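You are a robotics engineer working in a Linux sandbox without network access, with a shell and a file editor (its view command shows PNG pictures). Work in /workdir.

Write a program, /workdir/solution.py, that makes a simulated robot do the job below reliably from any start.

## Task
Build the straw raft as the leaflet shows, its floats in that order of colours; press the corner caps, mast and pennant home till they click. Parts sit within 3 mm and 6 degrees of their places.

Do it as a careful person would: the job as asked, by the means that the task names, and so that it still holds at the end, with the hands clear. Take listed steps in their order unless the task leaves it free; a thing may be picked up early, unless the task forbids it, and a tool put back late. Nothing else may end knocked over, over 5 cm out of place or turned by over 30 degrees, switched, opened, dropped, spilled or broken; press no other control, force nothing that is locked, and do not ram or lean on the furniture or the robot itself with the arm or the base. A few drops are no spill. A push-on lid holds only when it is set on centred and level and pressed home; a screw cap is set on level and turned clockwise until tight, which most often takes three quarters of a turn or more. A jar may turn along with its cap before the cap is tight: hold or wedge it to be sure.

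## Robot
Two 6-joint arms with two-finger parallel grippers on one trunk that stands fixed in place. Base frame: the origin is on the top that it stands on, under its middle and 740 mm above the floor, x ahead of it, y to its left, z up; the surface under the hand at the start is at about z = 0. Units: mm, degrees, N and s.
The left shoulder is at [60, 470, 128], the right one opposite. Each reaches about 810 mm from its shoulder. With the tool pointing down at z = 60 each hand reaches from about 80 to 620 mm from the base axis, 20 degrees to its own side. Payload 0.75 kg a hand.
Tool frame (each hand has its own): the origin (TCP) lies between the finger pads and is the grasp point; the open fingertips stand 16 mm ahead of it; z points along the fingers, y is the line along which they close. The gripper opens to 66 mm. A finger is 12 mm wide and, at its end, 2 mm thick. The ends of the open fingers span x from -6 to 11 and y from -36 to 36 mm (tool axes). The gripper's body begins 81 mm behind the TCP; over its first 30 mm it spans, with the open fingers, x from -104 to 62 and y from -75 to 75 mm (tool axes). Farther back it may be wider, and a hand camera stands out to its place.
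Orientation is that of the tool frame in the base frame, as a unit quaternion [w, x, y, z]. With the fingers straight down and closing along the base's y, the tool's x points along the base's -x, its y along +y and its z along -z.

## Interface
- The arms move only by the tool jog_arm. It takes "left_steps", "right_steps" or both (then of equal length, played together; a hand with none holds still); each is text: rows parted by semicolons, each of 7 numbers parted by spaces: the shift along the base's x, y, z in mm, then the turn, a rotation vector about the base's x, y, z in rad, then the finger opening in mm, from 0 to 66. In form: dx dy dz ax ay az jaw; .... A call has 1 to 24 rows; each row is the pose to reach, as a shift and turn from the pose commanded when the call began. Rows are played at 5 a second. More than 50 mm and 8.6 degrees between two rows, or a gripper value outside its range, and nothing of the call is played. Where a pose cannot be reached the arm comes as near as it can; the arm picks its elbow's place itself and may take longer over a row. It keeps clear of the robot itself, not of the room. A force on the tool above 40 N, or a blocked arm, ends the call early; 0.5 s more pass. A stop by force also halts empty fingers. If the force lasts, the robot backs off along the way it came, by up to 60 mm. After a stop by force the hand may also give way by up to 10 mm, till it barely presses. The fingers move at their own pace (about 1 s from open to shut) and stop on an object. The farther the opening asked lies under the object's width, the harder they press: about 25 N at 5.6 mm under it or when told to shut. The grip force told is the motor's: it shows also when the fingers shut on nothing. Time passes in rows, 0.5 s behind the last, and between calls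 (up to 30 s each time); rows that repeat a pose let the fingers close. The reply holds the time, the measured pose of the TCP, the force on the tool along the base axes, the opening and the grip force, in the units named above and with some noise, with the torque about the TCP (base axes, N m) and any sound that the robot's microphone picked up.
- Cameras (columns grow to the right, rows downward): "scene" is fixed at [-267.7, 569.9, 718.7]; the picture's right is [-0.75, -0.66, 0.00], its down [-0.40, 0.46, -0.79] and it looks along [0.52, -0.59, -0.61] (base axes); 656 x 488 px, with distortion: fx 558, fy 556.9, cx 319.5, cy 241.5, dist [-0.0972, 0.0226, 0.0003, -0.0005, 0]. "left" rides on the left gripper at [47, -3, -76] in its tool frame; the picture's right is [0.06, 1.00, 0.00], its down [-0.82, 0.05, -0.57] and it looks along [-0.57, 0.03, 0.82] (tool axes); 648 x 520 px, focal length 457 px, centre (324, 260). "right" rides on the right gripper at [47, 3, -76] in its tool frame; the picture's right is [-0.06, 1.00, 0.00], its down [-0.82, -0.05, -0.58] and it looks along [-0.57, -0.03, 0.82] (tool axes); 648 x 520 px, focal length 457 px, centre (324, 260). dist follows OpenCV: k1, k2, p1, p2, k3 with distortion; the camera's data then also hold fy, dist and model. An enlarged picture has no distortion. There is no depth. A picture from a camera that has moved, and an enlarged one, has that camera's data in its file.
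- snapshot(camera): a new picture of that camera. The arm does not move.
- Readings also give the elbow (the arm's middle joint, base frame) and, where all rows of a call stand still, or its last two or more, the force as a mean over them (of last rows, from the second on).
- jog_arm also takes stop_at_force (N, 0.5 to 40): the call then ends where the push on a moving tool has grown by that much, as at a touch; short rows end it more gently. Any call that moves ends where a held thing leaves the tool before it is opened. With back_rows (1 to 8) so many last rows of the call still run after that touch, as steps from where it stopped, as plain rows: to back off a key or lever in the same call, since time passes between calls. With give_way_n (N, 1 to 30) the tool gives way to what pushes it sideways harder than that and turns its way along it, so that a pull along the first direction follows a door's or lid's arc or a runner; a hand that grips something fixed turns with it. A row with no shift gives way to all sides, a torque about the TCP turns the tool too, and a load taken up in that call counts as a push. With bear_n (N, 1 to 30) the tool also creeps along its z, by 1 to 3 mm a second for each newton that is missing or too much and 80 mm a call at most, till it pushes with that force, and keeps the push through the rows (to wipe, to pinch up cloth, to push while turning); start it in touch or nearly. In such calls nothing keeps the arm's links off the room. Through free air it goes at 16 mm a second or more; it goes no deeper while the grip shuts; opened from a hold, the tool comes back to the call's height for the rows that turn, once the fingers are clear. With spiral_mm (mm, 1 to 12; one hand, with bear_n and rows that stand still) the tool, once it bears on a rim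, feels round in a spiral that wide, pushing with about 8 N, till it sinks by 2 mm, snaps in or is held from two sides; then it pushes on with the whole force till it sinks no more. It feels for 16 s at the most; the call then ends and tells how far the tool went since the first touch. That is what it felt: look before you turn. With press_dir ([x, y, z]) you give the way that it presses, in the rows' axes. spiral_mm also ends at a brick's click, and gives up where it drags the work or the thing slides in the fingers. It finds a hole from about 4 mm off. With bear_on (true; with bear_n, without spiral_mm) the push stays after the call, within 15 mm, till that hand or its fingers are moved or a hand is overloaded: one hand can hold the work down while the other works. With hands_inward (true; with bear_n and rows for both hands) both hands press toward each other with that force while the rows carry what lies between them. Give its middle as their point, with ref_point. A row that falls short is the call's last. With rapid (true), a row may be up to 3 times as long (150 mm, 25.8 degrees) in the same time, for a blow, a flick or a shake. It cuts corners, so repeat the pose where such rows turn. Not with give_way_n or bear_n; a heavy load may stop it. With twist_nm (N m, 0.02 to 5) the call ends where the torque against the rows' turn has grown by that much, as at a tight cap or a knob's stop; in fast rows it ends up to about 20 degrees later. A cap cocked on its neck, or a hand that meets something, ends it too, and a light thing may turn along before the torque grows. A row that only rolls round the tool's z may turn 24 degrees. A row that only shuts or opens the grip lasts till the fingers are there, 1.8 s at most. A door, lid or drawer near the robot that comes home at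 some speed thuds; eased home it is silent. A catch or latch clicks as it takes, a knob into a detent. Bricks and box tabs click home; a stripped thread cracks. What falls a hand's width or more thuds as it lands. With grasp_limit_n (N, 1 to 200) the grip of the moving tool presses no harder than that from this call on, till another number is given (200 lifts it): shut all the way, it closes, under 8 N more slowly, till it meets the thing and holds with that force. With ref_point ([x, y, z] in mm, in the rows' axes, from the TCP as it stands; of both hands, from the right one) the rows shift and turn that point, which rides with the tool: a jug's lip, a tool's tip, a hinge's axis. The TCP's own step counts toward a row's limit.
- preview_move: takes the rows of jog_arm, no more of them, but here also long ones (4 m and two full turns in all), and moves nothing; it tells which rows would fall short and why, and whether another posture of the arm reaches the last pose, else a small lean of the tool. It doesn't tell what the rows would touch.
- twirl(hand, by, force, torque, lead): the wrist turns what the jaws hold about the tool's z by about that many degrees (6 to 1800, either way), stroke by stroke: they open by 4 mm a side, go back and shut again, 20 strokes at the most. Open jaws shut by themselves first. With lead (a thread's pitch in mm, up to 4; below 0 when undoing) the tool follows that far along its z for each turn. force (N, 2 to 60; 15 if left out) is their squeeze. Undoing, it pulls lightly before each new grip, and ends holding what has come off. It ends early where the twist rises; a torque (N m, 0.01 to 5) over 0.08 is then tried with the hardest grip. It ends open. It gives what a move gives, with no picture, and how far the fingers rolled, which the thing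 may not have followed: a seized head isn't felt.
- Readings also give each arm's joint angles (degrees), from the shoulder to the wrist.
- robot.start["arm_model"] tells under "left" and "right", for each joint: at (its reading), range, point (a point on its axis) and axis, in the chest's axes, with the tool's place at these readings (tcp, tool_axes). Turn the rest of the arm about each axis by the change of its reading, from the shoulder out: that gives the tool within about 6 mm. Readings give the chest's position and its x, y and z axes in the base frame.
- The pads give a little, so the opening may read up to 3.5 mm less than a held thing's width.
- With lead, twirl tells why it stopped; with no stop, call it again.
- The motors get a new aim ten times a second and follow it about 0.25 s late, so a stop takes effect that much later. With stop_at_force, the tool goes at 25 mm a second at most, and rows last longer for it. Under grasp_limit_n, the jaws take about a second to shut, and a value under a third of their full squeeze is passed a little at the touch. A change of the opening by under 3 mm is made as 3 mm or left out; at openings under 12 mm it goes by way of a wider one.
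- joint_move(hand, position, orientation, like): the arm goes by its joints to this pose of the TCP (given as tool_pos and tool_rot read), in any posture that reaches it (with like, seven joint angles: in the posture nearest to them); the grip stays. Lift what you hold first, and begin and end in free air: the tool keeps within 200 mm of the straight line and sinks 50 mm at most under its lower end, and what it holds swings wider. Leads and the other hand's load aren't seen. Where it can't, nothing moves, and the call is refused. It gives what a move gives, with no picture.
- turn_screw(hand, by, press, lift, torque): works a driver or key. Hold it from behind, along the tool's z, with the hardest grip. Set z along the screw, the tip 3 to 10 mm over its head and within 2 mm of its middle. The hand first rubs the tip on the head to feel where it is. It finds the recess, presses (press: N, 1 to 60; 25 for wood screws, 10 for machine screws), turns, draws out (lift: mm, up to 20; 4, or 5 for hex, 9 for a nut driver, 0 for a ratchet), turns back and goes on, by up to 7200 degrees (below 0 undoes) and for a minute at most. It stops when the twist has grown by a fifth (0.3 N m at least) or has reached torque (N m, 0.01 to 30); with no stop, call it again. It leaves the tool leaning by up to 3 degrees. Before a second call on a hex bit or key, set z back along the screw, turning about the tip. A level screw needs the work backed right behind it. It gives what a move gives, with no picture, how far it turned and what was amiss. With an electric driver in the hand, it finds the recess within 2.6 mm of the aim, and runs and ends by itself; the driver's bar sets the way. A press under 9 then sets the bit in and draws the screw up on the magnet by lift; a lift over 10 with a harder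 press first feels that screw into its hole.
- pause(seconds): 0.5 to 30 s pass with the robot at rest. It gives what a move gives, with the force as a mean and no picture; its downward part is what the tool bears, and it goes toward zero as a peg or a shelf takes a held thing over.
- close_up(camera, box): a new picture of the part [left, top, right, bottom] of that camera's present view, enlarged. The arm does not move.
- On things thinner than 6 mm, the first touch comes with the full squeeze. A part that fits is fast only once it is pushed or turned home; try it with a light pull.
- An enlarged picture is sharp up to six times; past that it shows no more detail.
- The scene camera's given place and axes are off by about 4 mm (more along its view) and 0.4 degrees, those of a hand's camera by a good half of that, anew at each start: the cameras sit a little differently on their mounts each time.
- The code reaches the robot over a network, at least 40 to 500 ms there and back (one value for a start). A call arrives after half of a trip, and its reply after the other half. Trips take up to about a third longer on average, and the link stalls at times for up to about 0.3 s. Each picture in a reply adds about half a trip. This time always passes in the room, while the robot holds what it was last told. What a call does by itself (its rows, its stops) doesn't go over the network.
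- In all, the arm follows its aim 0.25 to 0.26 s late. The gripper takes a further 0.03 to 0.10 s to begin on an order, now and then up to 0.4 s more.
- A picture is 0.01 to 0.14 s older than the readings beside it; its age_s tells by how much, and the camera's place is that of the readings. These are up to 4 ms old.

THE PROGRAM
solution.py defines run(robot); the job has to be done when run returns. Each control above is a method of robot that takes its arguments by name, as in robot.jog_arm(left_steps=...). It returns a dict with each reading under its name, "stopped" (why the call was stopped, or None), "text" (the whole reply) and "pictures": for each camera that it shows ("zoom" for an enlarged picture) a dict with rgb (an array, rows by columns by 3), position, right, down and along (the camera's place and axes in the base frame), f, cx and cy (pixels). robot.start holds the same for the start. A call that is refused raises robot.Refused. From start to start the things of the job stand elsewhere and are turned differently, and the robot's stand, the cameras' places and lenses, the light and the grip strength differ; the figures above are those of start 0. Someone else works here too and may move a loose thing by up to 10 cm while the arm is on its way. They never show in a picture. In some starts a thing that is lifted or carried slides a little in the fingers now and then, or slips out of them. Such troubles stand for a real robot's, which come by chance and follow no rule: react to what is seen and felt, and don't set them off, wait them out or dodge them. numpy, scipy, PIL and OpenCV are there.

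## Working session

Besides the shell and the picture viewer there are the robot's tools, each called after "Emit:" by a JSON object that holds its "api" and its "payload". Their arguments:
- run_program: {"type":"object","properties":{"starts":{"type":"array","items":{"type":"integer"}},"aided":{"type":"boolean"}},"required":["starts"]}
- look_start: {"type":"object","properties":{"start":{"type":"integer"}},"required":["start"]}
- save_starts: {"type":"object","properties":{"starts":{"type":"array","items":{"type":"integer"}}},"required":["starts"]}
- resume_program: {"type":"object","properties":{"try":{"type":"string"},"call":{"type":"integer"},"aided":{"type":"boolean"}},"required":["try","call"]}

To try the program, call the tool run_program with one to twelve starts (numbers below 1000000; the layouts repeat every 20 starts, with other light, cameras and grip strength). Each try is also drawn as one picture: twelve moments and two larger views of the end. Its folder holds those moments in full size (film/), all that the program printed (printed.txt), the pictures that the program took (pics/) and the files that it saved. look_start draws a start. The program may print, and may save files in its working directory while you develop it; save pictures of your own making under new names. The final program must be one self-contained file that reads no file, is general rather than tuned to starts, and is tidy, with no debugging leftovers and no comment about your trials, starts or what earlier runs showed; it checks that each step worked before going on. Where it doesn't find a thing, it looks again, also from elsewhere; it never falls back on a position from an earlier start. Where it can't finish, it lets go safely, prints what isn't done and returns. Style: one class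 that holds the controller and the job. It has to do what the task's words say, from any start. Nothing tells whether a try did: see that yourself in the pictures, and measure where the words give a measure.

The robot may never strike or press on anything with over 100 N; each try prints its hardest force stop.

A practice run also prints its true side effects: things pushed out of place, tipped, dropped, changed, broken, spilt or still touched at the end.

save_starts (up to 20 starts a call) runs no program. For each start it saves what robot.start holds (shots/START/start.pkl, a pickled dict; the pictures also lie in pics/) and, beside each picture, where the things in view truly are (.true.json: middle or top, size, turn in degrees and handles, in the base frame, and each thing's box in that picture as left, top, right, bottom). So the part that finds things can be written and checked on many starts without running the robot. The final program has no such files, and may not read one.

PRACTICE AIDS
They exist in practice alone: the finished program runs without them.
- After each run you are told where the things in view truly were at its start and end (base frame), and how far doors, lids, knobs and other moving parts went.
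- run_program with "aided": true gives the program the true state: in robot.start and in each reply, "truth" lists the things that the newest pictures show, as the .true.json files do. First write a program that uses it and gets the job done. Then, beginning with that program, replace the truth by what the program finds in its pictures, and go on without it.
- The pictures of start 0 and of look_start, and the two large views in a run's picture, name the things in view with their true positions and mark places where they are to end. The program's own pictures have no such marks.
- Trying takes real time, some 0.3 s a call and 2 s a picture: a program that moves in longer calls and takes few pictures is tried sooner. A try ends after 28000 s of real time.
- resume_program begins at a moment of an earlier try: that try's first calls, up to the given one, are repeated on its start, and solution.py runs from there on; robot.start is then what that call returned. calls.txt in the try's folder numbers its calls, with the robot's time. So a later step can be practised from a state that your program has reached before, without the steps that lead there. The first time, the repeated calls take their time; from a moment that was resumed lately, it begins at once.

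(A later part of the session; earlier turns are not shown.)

```bash
cd /workdir && sed -n 430,835p src/e_job.py
```

```text
        path = self.route(arm, goal, floor)
        if path is None:
            self.park(self.other(arm))
            path = self.route(arm, goal, floor)
        if path is None:
            raise RuntimeError(f"the {arm.name} arm has no free way")
        self.follow(arm, path)

    def follow(self, arm, path):
        arm.jaw = arm.jaw if arm.held else OPEN
        self.play(arm, path, rest=2)

    def park(self, arm, floor=0):
        side = np.sign(SHOULDERS[arm.name][1])
        for place in ((230, 400 * side, 250), (300, 330 * side, 260)):
            path = self.route(arm, self.posture(arm, at(*place) @ about(2, -20 * side) @ about(1, 175)), floor)
            if path:
                return self.follow(arm, path)
        raise RuntimeError(f"the {arm.name} arm cannot get out of the way")

    def station(self, arm, point, marks, distances, turns=range(-60, 61, 20), floor=0, keep_off=(), but=()):
        """Takes a hand's camera to where it sees these sets of marks best, aimed at the point and clear of the other
        arm's coming postures. False if there is no such place."""
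        other, mount = self.other(arm), arm.camera.pose
        towards = heading(point - arm.base.pose[:3, 3])
        aim = mount[:3, 3] + np.outer(distances, mount[:3, :3] @ unit((0, -0.16, 1)))
        tools = np.array([at(*point) @ about(2, towards + turn) @ about(1, 180 - lean) @ at(*-spot)
                          for turn, lean, spot in product(turns, (-12, 3, 18, 33, 48), aim)] + [self.where(arm.tool)])
        postures, top = self.posture(arm, tools), np.maximum(widened(self.heights(), 24), floor)
        usable = np.isfinite(strain(postures)) & (headroom(top, carry(tools, self.hand_points(arm))) > 16)
        others = np.vstack([self.arm_points(other, q) for q in (other.q, *keep_off)])
        hiders = self.hiders(np.eye(4), but, [other])
        own = [(part, inv(mount) @ T, True) for part, T in self.fingers(arm, OPEN)]
        worth = np.zeros(len(tools))
        for n in np.flatnonzero(usable):
            if self.gap(arm, postures[n], others) > 40:
                back = inv(tools[n] @ mount)
                in_way = own + [(part, back @ T, black) for part, T, black in hiders]
                seen = [carry(back, points) for points in marks]
                shares = [np.mean(in_picture(WIDE, points, 15) & ~hidden(in_way, points)) for points in seen]
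                near = carry(back, point)
                steep = 0.6 - 0.4 * unit(point - inv(back)[:3, 3])[2]
                worth[n] = np.prod(shares) * steep / np.linalg.norm(near) ** 0.7 / (1 + 0.04 * strain(postures[n]))
        if worth[-1] > 0.85 * worth.max() and len(turns) > 3 and arm.jaw == OPEN:
            return True
        for n in np.argsort(-worth[:-1])[:4]:
            path = worth[n] > 0 and self.route(arm, postures[n], floor)
            if path:
                self.follow(arm, path)
                return True
        return False

    def survey(self, arm, spot, distance=390, turns=(-25, 0, 25)):
        """A picture from high above a spot on the table, or None."""
        marks = [carry(at(*spot[:2], 10), np.vstack([spokes(12) * 60, spokes(20) * 130]))]
        everything = self.things
        for last_try in (False, True):
            if self.station(arm, np.r_[spot[:2], 10], marks, (distance, distance + 50), turns, TALLEST, but=everything):
                return self.look(arm)
            if not last_try:
                self.park(self.other(arm), TALLEST)
        return None

    # ------------------------------------------------------------ choosing grips

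    def margins(self, thing):
        """Maps of the room without that thing, with ever smaller margins, for the fingers and for the hand's body."""
        top = self.heights(thing)
        return [(widened(top, finger), widened(top, body) + body) for finger, body in ((6, 14), (2, 8), (0, 4))]

    def grip_costs(self, arm, T, kind, grips, opening, rise, maps=None):
        """The cost of each grip (columns) on each twin (rows) of a thing at T: it has to be within reach there,
        lifted by the rise and backed off, and, if maps are given, clear of everything with the jaws that far open."""
        tools = T @ kind.twins[:, None] @ grips
        lean = np.degrees(np.arccos(np.clip(-tools[..., 2, 2], -1, 1)))
        cost = (lean / 35) ** 2 + (tools[..., 2, 1] / 0.15) ** 2 + np.where(lean > 75, np.inf, 0)
        poses = (tools, at(0, 0, rise) @ tools, tools @ at(0, 0, -BACK_OFF))
        postures = np.array([self.posture(arm, poses) for poses in poses])
        cost = cost + strain(postures).mean(0) + np.where(np.ptp(postures, axis=0).max(-1) > 70, np.inf, 0)
        cost[cost > 30] = np.inf
        if maps:
            near, far = paired(FINGER_POINTS, opening), paired(FINGER_POINTS[::3], OPEN) - UP * BACK_OFF
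            fingers = np.vstack([near, near[::2] - UP * 18, near[::2] - UP * 36, far])
            body = np.vstack([paired(ROOT_POINTS, opening), PALM_POINTS, paired(ROOT_POINTS, OPEN) - UP * BACK_OFF,
                              PALM_POINTS - UP * BACK_OFF])
            reached = np.isfinite(cost)
            fingers, body = carry(tools[reached], fingers), carry(tools[reached], body)
            clear = [(headroom(fine, fingers) > 0.3) & (headroom(rough, body) > 0) for fine, rough in maps]
            cost[reached] += np.select(clear, (0, 1.5, 14), np.inf)
        return cost

    def taking_costs(self, thing, T, maps=None):
        """For each arm, the cost of each of the kind's grips and twins on a thing that lies at T."""
        kind = thing.kind
        return [self.grip_costs(arm, T, kind, kind.grips, kind.width + 12, 40, maps) + kind.costs for arm in self.arms]

    def seating_costs(self, arm, thing, seat, grips, maps):
        return self.grip_costs(arm, self.seat_pose(seat), thing.kind, grips, thing.kind.width + 8,
                               seat.entry + HOVER, maps)

    def resting_places(self, thing):
        """Poses at which a thing could be put down on level ground, with room round it."""
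        kind, top, places = thing.kind, self.heights(thing), []
        for margin in (26, 12):
            high, low = widened(top, margin), -widened(-top, 8)
            for _ in range(1500):
                T = (at(self.dice.uniform(120, 430), self.dice.uniform(-230, 230), 0)
                     @ about(2, self.dice.uniform(0, 360)) @ kind.rests[self.dice.choice(kind.lays)])
                spots = cells(carry(T, kind.probes))
                level = high[spots].max()
                if level < BOARD_TOP + 1 and level - low[spots].min() < 1:
                    places.append(at(0, 0, level) @ T)
            if len(places) > 60:
                break
        return places[:250]

    def plan(self, thing, seat):
        """The arm and the grip (a tool pose in the thing's frame) for the next move of a thing,
        and where to put it down if it cannot go to its seat in one."""
        kind, maps, holder = thing.kind, self.margins(thing), self.holder(thing)
        if holder:
            grips, takes = inv(thing.pose)[None], [np.full((1, 1), 0 if arm is holder else np.inf) for arm in self.arms]
        else:
            grips, takes = kind.grips, self.taking_costs(thing, self.where(thing), maps)
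        take = np.array([cost.min(0) for cost in takes])
        give = np.array([self.seating_costs(arm, thing, seat, grips, maps).min(0) for arm in self.arms])
        best, via = take + give, None
        if best.min() > REGRIP + 3:
            last = [self.seating_costs(arm, thing, seat, kind.grips, maps).min(0) for arm in self.arms]

            def by_way_of(place, maps=None):
                again = np.array([cost.min(0) for cost in self.taking_costs(thing, place, maps)]) + last
                down = [self.grip_costs(arm, place, kind, grips, kind.width + 8, 40, maps).min(0) for arm in self.arms]
                return take + down + min(again.min(), 60) + REGRIP

            for place in sorted(self.resting_places(thing), key=lambda place: by_way_of(place).min())[:8]:
                cost = by_way_of(place, maps)
                if cost.min() < best.min():
                    best, via = cost, place
        if not np.isfinite(best.min()):
            raise RuntimeError(f"no grip takes the {thing.name} to its place")
        side, number = np.unravel_index(best.argmin(), best.shape)
        return self.arms[side], kind.twins[takes[side][:, number].argmin()] @ grips[number], via

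    def choose(self, seats):
        """The loose part for the first of these seats, such that all of them are served best."""
        seats = [seat for seat in seats if seat.name == seats[0].name]
        things = [thing for thing in self.parts if thing.name == seats[0].name and not thing.seat]
        if len(things) == 1:
            return things[0]
        costs = np.zeros((len(seats), len(things)))
        for n, thing in enumerate(things):
            maps = self.margins(thing)
            take = np.array([cost.min(0) for cost in self.taking_costs(thing, self.where(thing), maps)])
            for m, seat in enumerate(seats):
                give = [self.seating_costs(arm, thing, seat, thing.kind.grips, None).min(0) for arm in self.arms]
                costs[m, n] = min((take + give).min(), min(take.min(), 40) + REGRIP + 6)
        return things[linear_sum_assignment(costs)[1][0]]

    # ------------------------------------------------------------ handling

    def carriers(self, seat):
        return [thing for thing in self.things if thing.name == seat.on and (thing.seat or thing is self.frame)]

    def seat_pose(self, seat):
        poses = np.array([self.where(thing) for thing in self.carriers(seat)])
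        up = unit(poses[:, :3, 2].mean(0))
        left = unit(np.cross(up, self.where(self.frame)[:3, 0]))
        return pose(np.c_[np.cross(left, up), left, up], carry(poses, [seat.point]).mean((0, 1))) @ about(2, seat.turn)

    def misfit(self, thing, seat):
        """How far a thing is from a seat: the shift in the seat's axes, and the angle."""
        off, kind = inv(self.seat_pose(seat)) @ self.where(thing), thing.kind
        axes = range(3) if kind.spin is None else [kind.spin]
        return off[:3, 3], min(max(angle(off[:3, axis], twin[:3, axis]) for axis in axes) for twin in kind.twins)

    def pick(self, arm, thing, grip):
        kind = thing.kind
        for _ in range(3):
            planned = self.where(thing)
            self.clear_for(arm, planned @ grip)
            self.travel(arm, planned @ grip @ at(0, 0, -BACK_OFF))
            if not self.track(self.look(arm), thing, (doubt_of(0.8, 0.8), doubt_of(4, 6))):
                thing.known = False
                raise RuntimeError(f"the {thing.name} is no longer where it was")
            if np.abs(carry(self.where(thing), kind.probes) - carry(planned, kind.probes)).max() < 10:
                break
        goal, arm.jaw = self.where(thing) @ grip, kind.width + 12
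        left, miss = self.ease(arm, goal, -goal[:3, 2], 0, PAD_POINTS)
        if left < 3.5 and miss < 3.5:
            self.set_jaw(arm, 0, 4, grasp_limit_n=kind.squeeze)
        if not -4.5 < arm.width - kind.width < 2.5:
            self.let_go(arm, kind.width + 12)
            self.loosen(thing, doubt_of(3, 4))
            raise RuntimeError(f"the {thing.name} was not gripped")
        arm.held = thing
        self.attach(thing, arm.tool)
        self.loosen(thing, doubt_of(0.4, 1))
        thing.pose[1, 3] -= carry(thing.pose, carry(grip, PAD))[1]
        self.shift(arm, UP * 40)

    def clear_for(self, arm, tool):
        """Parks the other arm if it is near that pose of the tool."""
        other = self.other(arm)
        if self.gap(arm, self.posture(arm, tool), self.arm_points(other, other.q)) < 40:
            self.park(other)

    def let_go(self, arm, opening):
        """Opens the fingers a little and draws the hand back along them."""
        if arm.held:
            self.attach(arm.held, None)
            arm.held = None
        self.set_jaw(arm, opening)
        self.shift(arm, -BACK_OFF * self.where(arm.tool)[:3, 2], spacing=20)
        self.set_jaw(arm, OPEN, 3)

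    def slips(self, thing):
        """Ever greater doubts of how a held thing may have slid between the pads."""
        spin = doubt_of(0, (0, 0, 2 * (len(thing.kind.twins) < 3 and thing.kind.size < 100)))
        return [doubt_at(doubt_of((mm, 0.15, mm), (0.4, degrees, 0.4)), at(*-PAD) @ thing.pose) + spin * mm
                for mm, degrees in ((1, 2), (4, 7), (10, 18))]

    def sight(self, arm, thing, seat, doubts):
        """One hand's picture of a part and of the raft that it goes on. True if it shows the part."""
        view, carriers = self.look(arm), self.carriers(seat)
        seen = self.track(view, self.frame, (doubt_of((0.6, 0.6, 0.1), (0.05, 0.05, 0.3)), doubt_of((6, 6, 1), (1, 1, 4))))
        if seen is False and not self.holder(thing) is arm:
            self.loosen(self.frame, doubt_of((40, 40, 0.1), (0.05, 0.05, 10)))
            self.find_frame(view)
        for carrier in carriers:
            if carrier is not self.frame:
                self.track(view, carrier, (doubt_of(0.2, 0.15), doubt_of(1.5, 2)))
        return self.track(view, thing, doubts)

    def watch(self, arm, thing, seat, goal, turns=range(-60, 61, 20)):
        """Takes the other hand to where it sees the part in this one, and the seat."""
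        place = self.seat_pose(seat)
        part = carry(self.where(thing), thing.kind.probes[:50])
        target = np.vstack([carry(self.where(t), t.kind.cloud) for t in self.carriers(seat)])
        target = target[np.argsort(cdist(target, carry(place, thing.kind.probes)).min(1))[:150:3]]
        raft = carry(self.where(self.frame), self.frame.kind.probes[:40])
        coming = [self.posture(arm, goal), self.posture(arm, goal @ at(0, 0, -BACK_OFF))]
        return self.station(self.other(arm), (part.mean(0) + target.mean(0)) / 2, [part, target, raft],
                            (190, 240, 300, 370), turns, keep_off=coming, but=[thing, self.frame, *self.carriers(seat)])

    def insert(self, arm, thing, seat):
        """Brings a held part over its seat, lines it up by the cameras and lowers it in."""
        kind, watcher = thing.kind, self.other(arm)
        costs = self.seating_costs(arm, thing, seat, inv(thing.pose)[None], self.margins(thing))
        twin = kind.twins[costs.argmin()]

        def goal():
            return self.seat_pose(seat) @ twin @ inv(thing.pose)

        def ease(short, **options):
            return self.ease(arm, goal(), self.seat_pose(seat)[:3, 2], short, carry(thing.pose, kind.mates), **options)

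        self.clear_for(arm, goal())
        self.travel(arm, at(0, 0, seat.entry + HOVER) @ goal())
        watched = self.watch(arm, thing, seat, goal())
        seen = watched and self.sight(watcher, thing, seat, self.slips(thing))
        if not (self.sight(arm, thing, seat, (TINY,) if seen else self.slips(thing)) or seen):
            raise RuntimeError(f"the {thing.name} does not show in the {arm.name} hand")
        ease(seat.entry + 16)
        if watched:
            self.sight(watcher, thing, seat, [doubt / 4 for doubt in self.slips(thing)])
        for _ in range(3):
            if ease(seat.entry + 3)[1] < 1.4:
                break
            self.shift(arm, UP * 28)
        left = ease(max(seat.entry - 8, 0), free=False)[0]
        if left < seat.entry - 4:
            left = ease(0, stride=4, free=False)[0]
        if seat.click and left < seat.entry - 2:
            self.press(arm)
        elif left > 3.5:
            self.shift(arm, UP * (seat.entry + HOVER - left))
            raise RuntimeError(f"the {thing.name} caught {left:.0f} mm above its seat")
        self.let_go(arm, kind.width + 8)
        self.inspect(thing, seat, [watcher, arm] if watched else [arm])

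    def press(self, arm):
        """Pushes straight down with all the force that a click may need, then eases off."""
        reply = self.jog(arm, np.zeros((12, 6)), bear_n=28, press_dir=[0, 0, -1])
        self.jog(arm, np.zeros((8, 6)), bear_n=1, press_dir=[0, 0, -1])
        return "click" in reply["text"]

    def inspect(self, thing, seat, arms):
        """Looks at a part that was let go, and counts it as fitted if it is in its seat."""
        doubts, seen = (doubt_of(1.2, 1.5), doubt_of(5, 8)), False
        for arm in arms:
            seen = self.sight(arm, thing, seat, (TINY,) if seen else doubts) or seen
        if not seen:
            thing.known = False
            raise RuntimeError(f"the {thing.name} is not where it was let go")
        off, turn = self.misfit(thing, seat)
        if np.linalg.norm(off) > 2.4 or turn > 4.5:
            raise RuntimeError(f"the {thing.name} sits {np.linalg.norm(off):.1f} mm and {turn:.0f} degrees off")
        thing.seat = seat
        self.attach(thing, self.frame)

    def set_down(self, arm, thing, place):
        kind = thing.kind
        costs = self.grip_costs(arm, place, kind, inv(thing.pose)[None], kind.width + 8, 40, self.margins(thing))
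        place = place @ kind.twins[costs.argmin()]
        self.clear_for(arm, place @ inv(thing.pose))
        self.travel(arm, at(0, 0, 25) @ place @ inv(thing.pose))
        self.track(self.look(arm), thing, self.slips(thing))
        self.ease(arm, place @ inv(thing.pose), UP, 0.5, PAD_POINTS)
        self.let_go(arm, kind.width + 8)
        thing.known = bool(self.track(self.look(arm), thing, (doubt_of(1.5, 2), doubt_of(5, 8))))

    # ------------------------------------------------------------ the job

    def calibrate(self):
        """Measures each camera against its fingers, and each arm against the frame."""
        for arm in self.arms:
            view = self.view_of(arm, self.robot.start["pictures"][arm.name])
            kind = kind_of([(joined(*[moved(T, part) for part, T in self.fingers(arm, arm.width)]), "black")])
            fit = fit_edges(view, kind, inv(arm.camera.pose), self.doubt_between(arm.camera, arm.tool), ())
            if fit and fit.match > 0.5:
                self.absorb(arm.camera, arm.tool, fit.pose, fit.info * 0.3)
        for arm in self.arms:
            self.park(self.other(arm), TALLEST)
            side = np.sign(SHOULDERS[arm.name][1])
            for spot in ((330, 50), (250, -100), (250, 150), (400, -50), (400, 150)):
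                view = self.survey(arm, self.frame.pose[:2, 3] if self.frame.known else spot,
                                   turns=(self.dice.uniform(10, 35) * side,))
                if view and self.find_frame(view):
                    break
            else:
                raise RuntimeError("the frame was not found")
            self.loosen(arm.chain, np.eye(6) * 0.3 ** 2)
            if not self.board.known:
                self.put(self.board, self.frame.pose, doubt_of((3, 3, 0.05), (0.02, 0.02, 1)))
                self.put(self.leaflet, self.frame.pose @ at(160, 0, -BOARD_TOP), doubt_of((12, 20, 1), (0.1, 1, 2.5)))
            self.scan(view)
            for turn, distance in ((-30, 330), (55, 300)):
                view = self.survey(arm, self.frame.pose[:2, 3], distance, (turn * side,))
                if view:
                    self.track(view, self.frame) or self.find_frame(view)
                    self.scan(view)

    def search(self, wanted):
        """Looks round till these parts are known: first where they were last, then all over, and again."""
        last = [self.where(thing)[:2, 3] for thing in wanted if not thing.known and thing.pose[:3, 3].any()]
        around = [carry(self.board.pose, (*spot, 0))[:2] for spot in SEARCH_SPOTS]
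        for number, spot in enumerate(last * 2 + around * 2):
            if all(thing.known for thing in wanted):
                return
            arm = self.arms[int(spot[1] < self.dice.uniform(-40, 40))]
            arm = self.other(arm) if arm.held else arm
            spread = 15 if number < len(last + around) else 60
            view = self.survey(arm, spot, turns=self.dice.uniform(-spread, spread) + np.array([-20, 0, 20]))
            if view:
                self.scan(view)
        if not all(thing.known for thing in wanted):
            raise RuntimeError("not found: " + ", ".join(thing.name for thing in wanted if not thing.known))

    def advance(self, seats):
        """One move of a part towards the first of these seats."""
        seat = seats[0]
        thing = next((arm.held for arm in self.arms if arm.held), None)
        if thing is None:
            self.search([thing for thing in self.parts if thing.name == seat.name])
            thing = self.choose(seats)
        arm, grip, via = self.plan(thing, seat)
        if not arm.held:
            self.pick(arm, thing, grip)
        if via is None:
            self.insert(arm, thing, seat)
        else:
            self.set_down(arm, thing, via)

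    def vacant(self, seats):
        return [seat for seat in seats if not any(thing.seat is seat for thing in self.parts)]

    def build(self):
        self.calibrate()
        self.search(self.parts)
        for seats in STEPS:
            for _ in range(2 * len(seats) + 7):
                if self.vacant(seats):
                    try:
                        self.advance(self.vacant(seats))
                    except RuntimeError as trouble:
                        print(f"Trying again: {trouble}.")
            if self.vacant(seats):
                raise RuntimeError(f"the {self.vacant(seats)[0].name} would not go in")

    def run(self):
        try:
            self.build()
        except RuntimeError as trouble:
            print(f"Stopped: {trouble}.")
        for arm in self.arms:
            try:
                self.park(arm)
            except RuntimeError as trouble:
                print(f"Not cleared away: {trouble}.")
        missing = [seat.name for seats in STEPS for seat in self.vacant(seats)]
        print("Not done: " + ", ".join(missing) + "." if missing else "The raft is built.")


def run(robot):
    RaftBuilder(robot).run()
```

```bash
cd /workdir && cat dev/footer.py dev/fake.py dev/build.py dev/ed.py dev/g.py dev/z.py dev/lib.py
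```

```text
# ================= dev footer =================
import pickle, os, time, sys
np.set_printoptions(precision=1, suppress=True, linewidth=200)
SHARED = list(KINDS.values()) + [s for ss in STEPS for s in ss]
class _P(pickle.Pickler):
    def persistent_id(self, o):
        if isinstance(o, Record):
            for i, s in enumerate(SHARED):
                if o is s: return i
class _U(pickle.Unpickler):
    def persistent_load(self, i): return SHARED[i]
class Tap:
    def __init__(s, r): s.r = r; s.start = r.start; s.Refused = r.Refused; s.n = 0; s.t = r.start.get('t', 0); s.rec = [('start', {}, s.pack(r.start))]
    def pack(s, rep):
        return {**rep, 'pictures': {c: {**p, 'rgb': cv2.imencode('.png', p['rgb'], [cv2.IMWRITE_PNG_COMPRESSION, 1])[1]} for c, p in rep.get('pictures', {}).items()}} if LIVE else None
    def __getattr__(s, name):
        def f(**k):
            s.n += 1; rep = getattr(s.r, name)(**k); s.t = rep.get('t', s.t); s.rec.append((name, k, s.pack(rep))); s.last = rep
            t = rep['text']
            for line in t.split('\n'):
                if any(w in line for w in ('sound', 'click', 'thud', 'reach', 'stopped', 'short', 'crack')) and 'stopped: None' not in line: log('  !!', line[:230])
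            return rep
        return f
LIVE = True; B = None; VIEWS = []; DEPTH = [0]
def log(*a): print(f'{B.robot.n:3d} {B.robot.t:5.0f}' + ' ' * DEPTH[0], *a, flush=True)
def short(x):
    if isinstance(x, Record): return getattr(x, 'name', None) or (x.arm.name[0] + str(getattr(x, 'no', '')) if hasattr(x, 'arm') else '')
    return ''
def paint(view, fit):
    if not hasattr(view, 'im'): return
    for p, i, s in zip(project(view, carry(fit.pose, fit.samples.place)), fit.samples.inner, fit.share):
        cv2.circle(view.im, (int((p[0] + .5) * 16 - 8), int((p[1] + .5) * 16 - 8)), 10, (0, 0, 255) if s < 0.1 else (255, 255, 0) if i else (0, 255, 0), -1, cv2.LINE_AA, 4)
_fit_edges = fit_edges; LAST = [None, None]
def fit_edges(view, kind, *a, **k):
    f = _fit_edges(view, kind, *a, **k); LAST[:] = view, f; return f
def flush_views(keep=0):
    while len(VIEWS) > keep:
        v = VIEWS.pop(0); im = np.ascontiguousarray(v.im[::-1, ::-1]); cv2.putText(im, f'{v.no} {v.arm.name}', (5, 22), 0, .7, (255, 255, 255), 2)
        cv2.imwrite(f'{OUT}v{v.no:04d}.jpg', im, [cv2.IMWRITE_JPEG_QUALITY, 92])
OUT = ''
class Dev(RaftBuilder):
    def keep(s, v):
        v.im = np.clip(v.rgb[:, :, ::-1], 0, 255).astype(np.uint8).copy(); v.no = s.robot.n + (1000 if v.arm.name == 'right' and not s.robot.n else 0); VIEWS.append(v); flush_views(6); return v
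    def view_of(s, *a): return s.keep(super().view_of(*a))
    def look_closely(s, *a): return s.keep(super().look_closely(*a))
    def absorb(s, o, node, T, info):
        v, f = LAST; k = getattr(node, 'kind', None); c = at(*k.centre) if k else np.eye(4)
        d = unstep(inv(s.between(o, node)[0] @ c) @ T @ c); sd0 = np.sqrt(np.diag(doubt_at(s.doubt_between(o, node), c)))
        super().absorb(o, node, T, info); sd = np.sqrt(np.diag(doubt_at(s.doubt_between(o, node), c)))
        if f is not None and f.pose is T:
            paint(v, f)
            if short(node) not in ('board', 'leaflet') or np.abs(d[:3]).max() > 2:
                log(f'  see {short(v)} {short(node) or "hand"} n{len(f.share)} m{f.match:.2f} d{d[:3]}{np.degrees(d[3:])} sd{sd0[:3].max():.1f}>{sd[:3]}{np.degrees(sd[3:])}')
    def track(s, view, thing, *a, **k):
        r = super().track(view, thing, *a, **k)
        if r is False:
            if LAST[1] is not None: paint(*LAST)
            log(f'  MISS {short(view)} {thing.name}', LAST[1] and f'n{len(LAST[1].share)} m{LAST[1].match:.2f}')
        return r
    def offset(s, arm, *a):
        r = super().offset(arm, *a); s.trail.append(f'{r[0]:.0f}/{np.linalg.norm(r[1]):.1f}' + (f's{r[2]:.1f}' if r[2] > .6 else '') + (f'F{arm.force[2]:.0f}' if arm.force[2] > 7 else '')); return r
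    def ease(s, arm, goal, way, short_, *a, **k):
        s.trail = []
        try: return super().ease(arm, goal, way, short_, *a, **k)
        finally: log(f'  ease {short_:.0f}:', ' '.join(s.trail))
    def misfit(s, thing, seat):
        r = super().misfit(thing, seat); log(f'  misfit {thing.name} {r[0]} {r[1]:.1f}'); return r
    def advance(s, seats):
        if LIVE:
            with open(f's{s.robot.n:04d}.pkl', 'wb') as f: _P(f).dump({k: v for k, v in s.__dict__.items() if k != 'robot'})
        log('ADVANCE', seats[0].name); return super().advance(seats)
def traced(name):
    inner = getattr(Dev, name)
    def f(s, *a, **k):
        n0 = s.robot.n; DEPTH[0] += 1
        try: r = inner(s, *a, **k); return r
        except RuntimeError as e: r = f'ERR {e}'; raise
        except BaseException: r = 'CRASH'; raise
        finally:
            DEPTH[0] -= 1; arm = a[0] if a and any(a[0] is x for x in s.arms) else None
            extra = f' tcp{s.where(arm.tool)[:3, 3].round().astype(int)} lean{angle(s.where(arm.tool)[:3, 2], -UP):.0f} w{arm.width:.1f} f{arm.force.round().astype(int)}' if arm else ''
            if name == 'discover':
                if r is True: T = s.where(a[1]); log(f'FOUND {a[1].name} {carry(T, a[1].kind.centre)} x{T[:3, 0]} z{T[:3, 2]}')
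            else: log(f'{name}<{n0}', *[short(x) for x in a if short(x)], ('-> ' + str(r)) if isinstance(r, (str, bool)) else '', extra)
    setattr(Dev, name, f)
for _n in 'discover park station travel pick let_go insert press set_down inspect calibrate set_jaw'.split(): traced(_n)
RESUME = None
def run(robot):
    global B
    B = Dev(Tap(robot))
    if RESUME:
        with open(RESUME, 'rb') as f: B.__dict__.update(_U(f).load())
        B.robot.n = int(RESUME[-8:-4]); B.calibrate = lambda: None
    try: B.run()
    finally:
        flush_views()
        if LIVE: pickle.dump((RESUME, B.robot.rec), open('rec.pkl', 'wb'))
        F = inv(B.where(B.frame))
        for t in B.things[3:]: print('END', t.name, t.known, bool(t.seat), carry(F @ B.where(t), t.kind.centre))
        print('cpu', time.process_time())
# offline planner test: kinematic robot with friction, oracle vision.  usage: fake.py layout...
exec(open('/workdir/dev/lib.py').read())
V=int(os.environ.get('V',0))
class Fake:
    class Refused(Exception): pass
    def __init__(s,n):
        st=pickle.load(open(f'/workdir/shots/{n}/start.pkl','rb')); s.q={};s.cmd={};s.w={};s.t=0;s.calls=0;s.pics=0
        for h in SHOULDERS:
            w,*x=st[h+'_tool_rot']; s.cmd[h]=pose(Rotation.from_quat([*x,w]).as_matrix(),np.subtract(st[h+'_tool_pos'],SHOULDERS[h])); s.q[h]=joints_for(s.cmd[h]); s.w[h]=66.
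        s.start=s.reply(); s.want=0
    def reply(s):
        r={'stopped':None,'text':'click'}
        for h in SHOULDERS:
            T=links(s.q[h])[-1]; x=Rotation.from_matrix(T[:3,:3]).as_quat()
            r.update({h+'_tool_pos':T[:3,3]+SHOULDERS[h],h+'_tool_rot':[x[3],*x[:3]],h+'_gripper_width':s.w[h],h+'_force':[0,0,0]})
        return r
    def jog_arm(s,left_steps=None,right_steps=None,**k):
        s.calls+=1; s.t+=.8
        for h,txt in(('left',left_steps),('right',right_steps)):
            if not txt: continue
            rows=np.array([r.split() for r in txt.split(';')],float); T0=s.cmd[h]; assert len(rows)<=24
            for r in rows:
                T=pose(Rotation.from_rotvec(r[3:6]).as_matrix()@T0[:3,:3],T0[:3,3]+r[:3]); d=steps_between(np.array([s.cmd[h],T]))[0]
                assert np.linalg.norm(d[:3])<50 and np.degrees(np.linalg.norm(d[3:]))<8.6,d
                s.cmd[h]=T; c=joints_for(T); s.q[h]=np.clip(s.q[h],c-FRICTION,c+FRICTION); s.t+=.2
                s.w[h]=r[6] if r[6] else s.want
        return s.reply()
def truth(n):
    th={}
    for c in('scene','left','right'):
        for t in json.load(open(f'/workdir/shots/{n}/pics/000_{c}.true.json'))['things']: th[(t['name'],tuple(t['centre']))]=t
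    return list(th.values())
class Test(RaftBuilder):
    def calibrate(s):
        th=truth(s.n); m=[t for t in th if 'mast' in t['name']][0]['centre']; F=at(m[0]+40,m[1]+335,BOARD_TOP)
        s.put(s.frame,F,doubt_of(.3,.1)); s.put(s.board,F,TINY); s.put(s.leaflet,F@at(150,0,-BOARD_TOP),TINY)
        for a in s.arms:
            s.doubt[a.base.slot,a.base.slot]=doubt_of(.5,.1); s.doubt[a.chain.slot,a.chain.slot]=np.eye(6)*.15**2; s.doubt[a.camera.slot,a.camera.slot]=doubt_of(.2,.1)
        spare=[(x,y) for x in(100,140,190) for y in(-100,-20,100)]
        for p in s.parts:
            c=[t for t in th if t['name'].endswith(p.name)]; k=p.kind
            if c:
                t=c[0]; th.remove(t); R=about(2,t['yaw']); tilt=t['tilt']
                if p.name=='cap': R=R@(about(0,180) if tilt>150 else LYING if tilt>60 else np.eye(4))
                if p.name=='bar' and tilt>20: R=R@about(0,tilt)
                if p.name=='deck' and t['yaw']==0: R=about(2,180*(s.n%2))
                T=at(*t['centre'])@R@at(*-k.centre)
                if p.name=='pennant': T=F@at(-130,-240,0)@about(2,-90)
            elif p.name=='pennant': T=F@at(-130,-240,0)@about(2,-90)
            else:
                while True:
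                    T=at(*spare.pop(),0)
                    if s.heights()[cells(carry(T,spokes(8)*25))].max()<1: break
            s.put(p,T,doubt_of(.6,.6))
    def look(s,arm):
        s.robot.pics+=1; return Record(arm=arm,zoom=1.,**vars(WIDE))
    def look_closely(s,wide,point,radius):
        s.robot.pics+=1; seen=carry(inv(s.where(wide.arm.camera)),point); half=wide.size*min(max(radius*wide.f/seen[2]/wide.size[1],.1),.5)
        mid=np.clip(project(wide,seen),half,wide.size-half); z=wide.size[0]/2/half[0]
        return Record(arm=wide.arm,zoom=z,f=wide.f*z,size=wide.size,centre=(wide.centre-mid+half)*z)
    def track(s,view,thing,doubts=(TINY,)):
        cam=view.arm.camera; T=s.between(cam,thing)[0]; sam=edge_samples(view,thing.kind,T,s.hiders(s.where(cam),[thing]))
        if V: print('   track',view.arm.name,thing.name,len(sam.place))
        if len(sam.place)<thing.kind.enough: return None
        r=edge_rates(view,sam,T)[1]; w,sw=edge_weights(view,sam,np.where(sam.inner,.25,.65))
        s.loosen(thing,doubts[0]); s.absorb(cam,thing,T,(r.T*w-np.outer(r.T@sw,sw))@r); return True
    def pick(s,arm,thing,grip):
        s.robot.want=thing.kind.width-1; T=s.where(thing)@grip
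        s.log+=f"\n {thing.name[:9]:9s} {arm.name[0]} lean{angle(T[:3,2],-UP):3.0f}"; s.marks=(time.process_time(),s.robot.t)
        return super().pick(arm,thing,grip)
    def set_down(s,arm,thing,place):
        s.log+=f" VIA {place[:3,3].round()} z{place[2,2]:.0f}"; super().set_down(arm,thing,place)
    def watch(s,*a,**k):
        r=super().watch(*a,**k)
        if not r: s.log+=' UNWATCHED'
        return r
    def insert(s,arm,thing,seat):
        s.cur=seat; s.said=False; super().insert(arm,thing,seat); s.log+=f" cpu{time.process_time()-s.marks[0]:.0f} t{s.robot.t-s.marks[1]:.0f}"
    def let_go(s,arm,o):
        t=arm.held
        if t and getattr(s,'cur',None):
            c=min(s.carriers(s.cur),key=lambda c:0); D=s.doubt_between(c,t)
            sd=max(np.sqrt(np.linalg.eigvalsh(doubt_at(D,at(*m))[:2,:2] if t.name[-5:]!='float' else doubt_at(D,at(*m))[:2,:2]).max()) for m in t.kind.mates)
            s.log+=f" -> lean{angle(s.where(arm.tool)[:3,2],-UP):3.0f} sd{sd:.2f} q{arm.q.round().astype(int).tolist()}".replace(', ',','); s.cur=None
        super().let_go(arm,o)
_print=print; said=[]
def print(*a,**k):
    if a not in said[-2:] and a[0]!='The raft is built.' and not a[0].startswith(('Not done','Stopped')): _print(*a,**k)
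    said.append(a)
for n in map(int,sys.argv[1:]):
    t=time.time(); r=Fake(n); b=Test(r); b.n=n; b.log=''
    try: b.run()
    finally: print(f'== {n}: cpu {time.time()-t:.0f} robot {r.t:.0f} calls {r.calls} pics {r.pics}',b.log if os.environ.get('L') else '; '.join(l.strip()[:60] for l in b.log.split('\n') if 'VIA' in l or 'UNW' in l),flush=True)
# build.py [final] | [resume state.pkl] [extra.py]
import sys,glob,os
s='\n\n'.join(open(f).read() for f in sorted(glob.glob('/workdir/src/*.py')))
a=sys.argv[1:]
if a[:1]!=['final']:
    f=open('/workdir/dev/footer.py').read()
    if a[:1]==['resume']: f=f.replace('RESUME = None',f'RESUME = {os.path.abspath(a[1])!r}'); a=a[2:]
    s+=f+''.join('\n'+open(x).read() for x in a)
open('/workdir/solution.py','w').write(s); compile(s,'s','exec'); print(s.count('\n'),'lines')
import re,sys
def sub(path,old,new,count=1):
    s=open('/workdir/src/'+path).read()
    assert s.count(old)>=1,(path,old[:60])
    assert count!=1 or s.count(old)==1,('many',path,old[:60])
    open('/workdir/src/'+path,'w').write(s.replace(old,new))
def method(name,new,path='e_job.py',indent='    '):
    s=open('/workdir/src/'+path).read()
    m=re.search(rf'^{indent}def {name}\(.*?(?=^{indent}def |^{indent}# ---|^[^ \n]|\Z)',s,re.S|re.M); assert m,name
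    new=new.strip('\n')
    open('/workdir/src/'+path,'w').write(s[:m.start()]+(new+('\n\n' if indent else '\n\n\n') if new else '')+s[m.end():])
def func(name,new,path): method(name,new,path,'')
# g.py run cols scale n1 n2 ...  -> dev/o.png
import sys,cv2,numpy as np,glob
r=glob.glob(f'/workdir/runs/{sys.argv[1]}*')[0]; cols=int(sys.argv[2]); sc=float(sys.argv[3])
ims=[cv2.resize(cv2.resize(cv2.imread(f'{r}/v{int(n):04d}.jpg'),(648,520)),None,fx=sc,fy=sc,interpolation=cv2.INTER_AREA if sc<1 else cv2.INTER_CUBIC) for n in sys.argv[4:]]
while len(ims)%cols: ims.append(ims[0]*0)
cv2.imwrite('/workdir/dev/o.png',np.vstack([np.hstack(ims[i:i+cols]) for i in range(0,len(ims),cols)]))
# z.py run cols  n:x:y:half ...  crops of overlays -> dev/o.png
import sys,cv2,numpy as np,glob
r=glob.glob(f'/workdir/runs/{sys.argv[1]}*')[0]; cols=int(sys.argv[2]); ims=[]
for a in sys.argv[3:]:
    n,x,y,h=map(int,a.split(':')); im=cv2.imread(f'{r}/v{n:04d}.jpg'); ims.append(cv2.resize(cv2.getRectSubPix(im,(2*h,2*h),(x,y)),(480,480),interpolation=cv2.INTER_CUBIC))
while len(ims)%cols: ims.append(ims[0]*0)
cv2.imwrite('/workdir/dev/o.png',np.vstack([np.hstack(ims[i:i+cols]) for i in range(0,len(ims),cols)]))
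import glob,pickle,json,sys,time,os
t0=time.time()
for f in sorted(glob.glob('/workdir/src/*.py')): exec(compile(open(f).read(),f[9:],'exec'))
np.set_printoptions(precision=2,suppress=True,linewidth=200)
def draw(view,fit,im=None,sc=1,col=None):
    if im is None: im=cv2.resize(np.clip(view.rgb[:,:,::-1],0,255).astype(np.uint8),None,fx=sc,fy=sc,interpolation=cv2.INTER_CUBIC)
    if fit is None: return im
    sam=fit.samples
    for p,i,s in zip(project(view,carry(fit.pose,sam.place)),sam.inner,fit.share):
        c=col or ((0,0,255) if s<0.1 else (255,255,0) if i else (0,255,0))
        cv2.circle(im,(int((p[0]+.5)*sc*16-8),int((p[1]+.5)*sc*16-8)),10,c,-1,cv2.LINE_AA,4)
    return im
def grid(ims,cols,out='dev/o.png',sc=1):
    ims=[cv2.resize(i,None,fx=sc,fy=sc,interpolation=cv2.INTER_AREA) if sc!=1 else i for i in ims]
    while len(ims)%cols: ims.append(ims[0]*0)
    cv2.imwrite(out,np.vstack([np.hstack(ims[i:i+cols]) for i in range(0,len(ims),cols)]))
```

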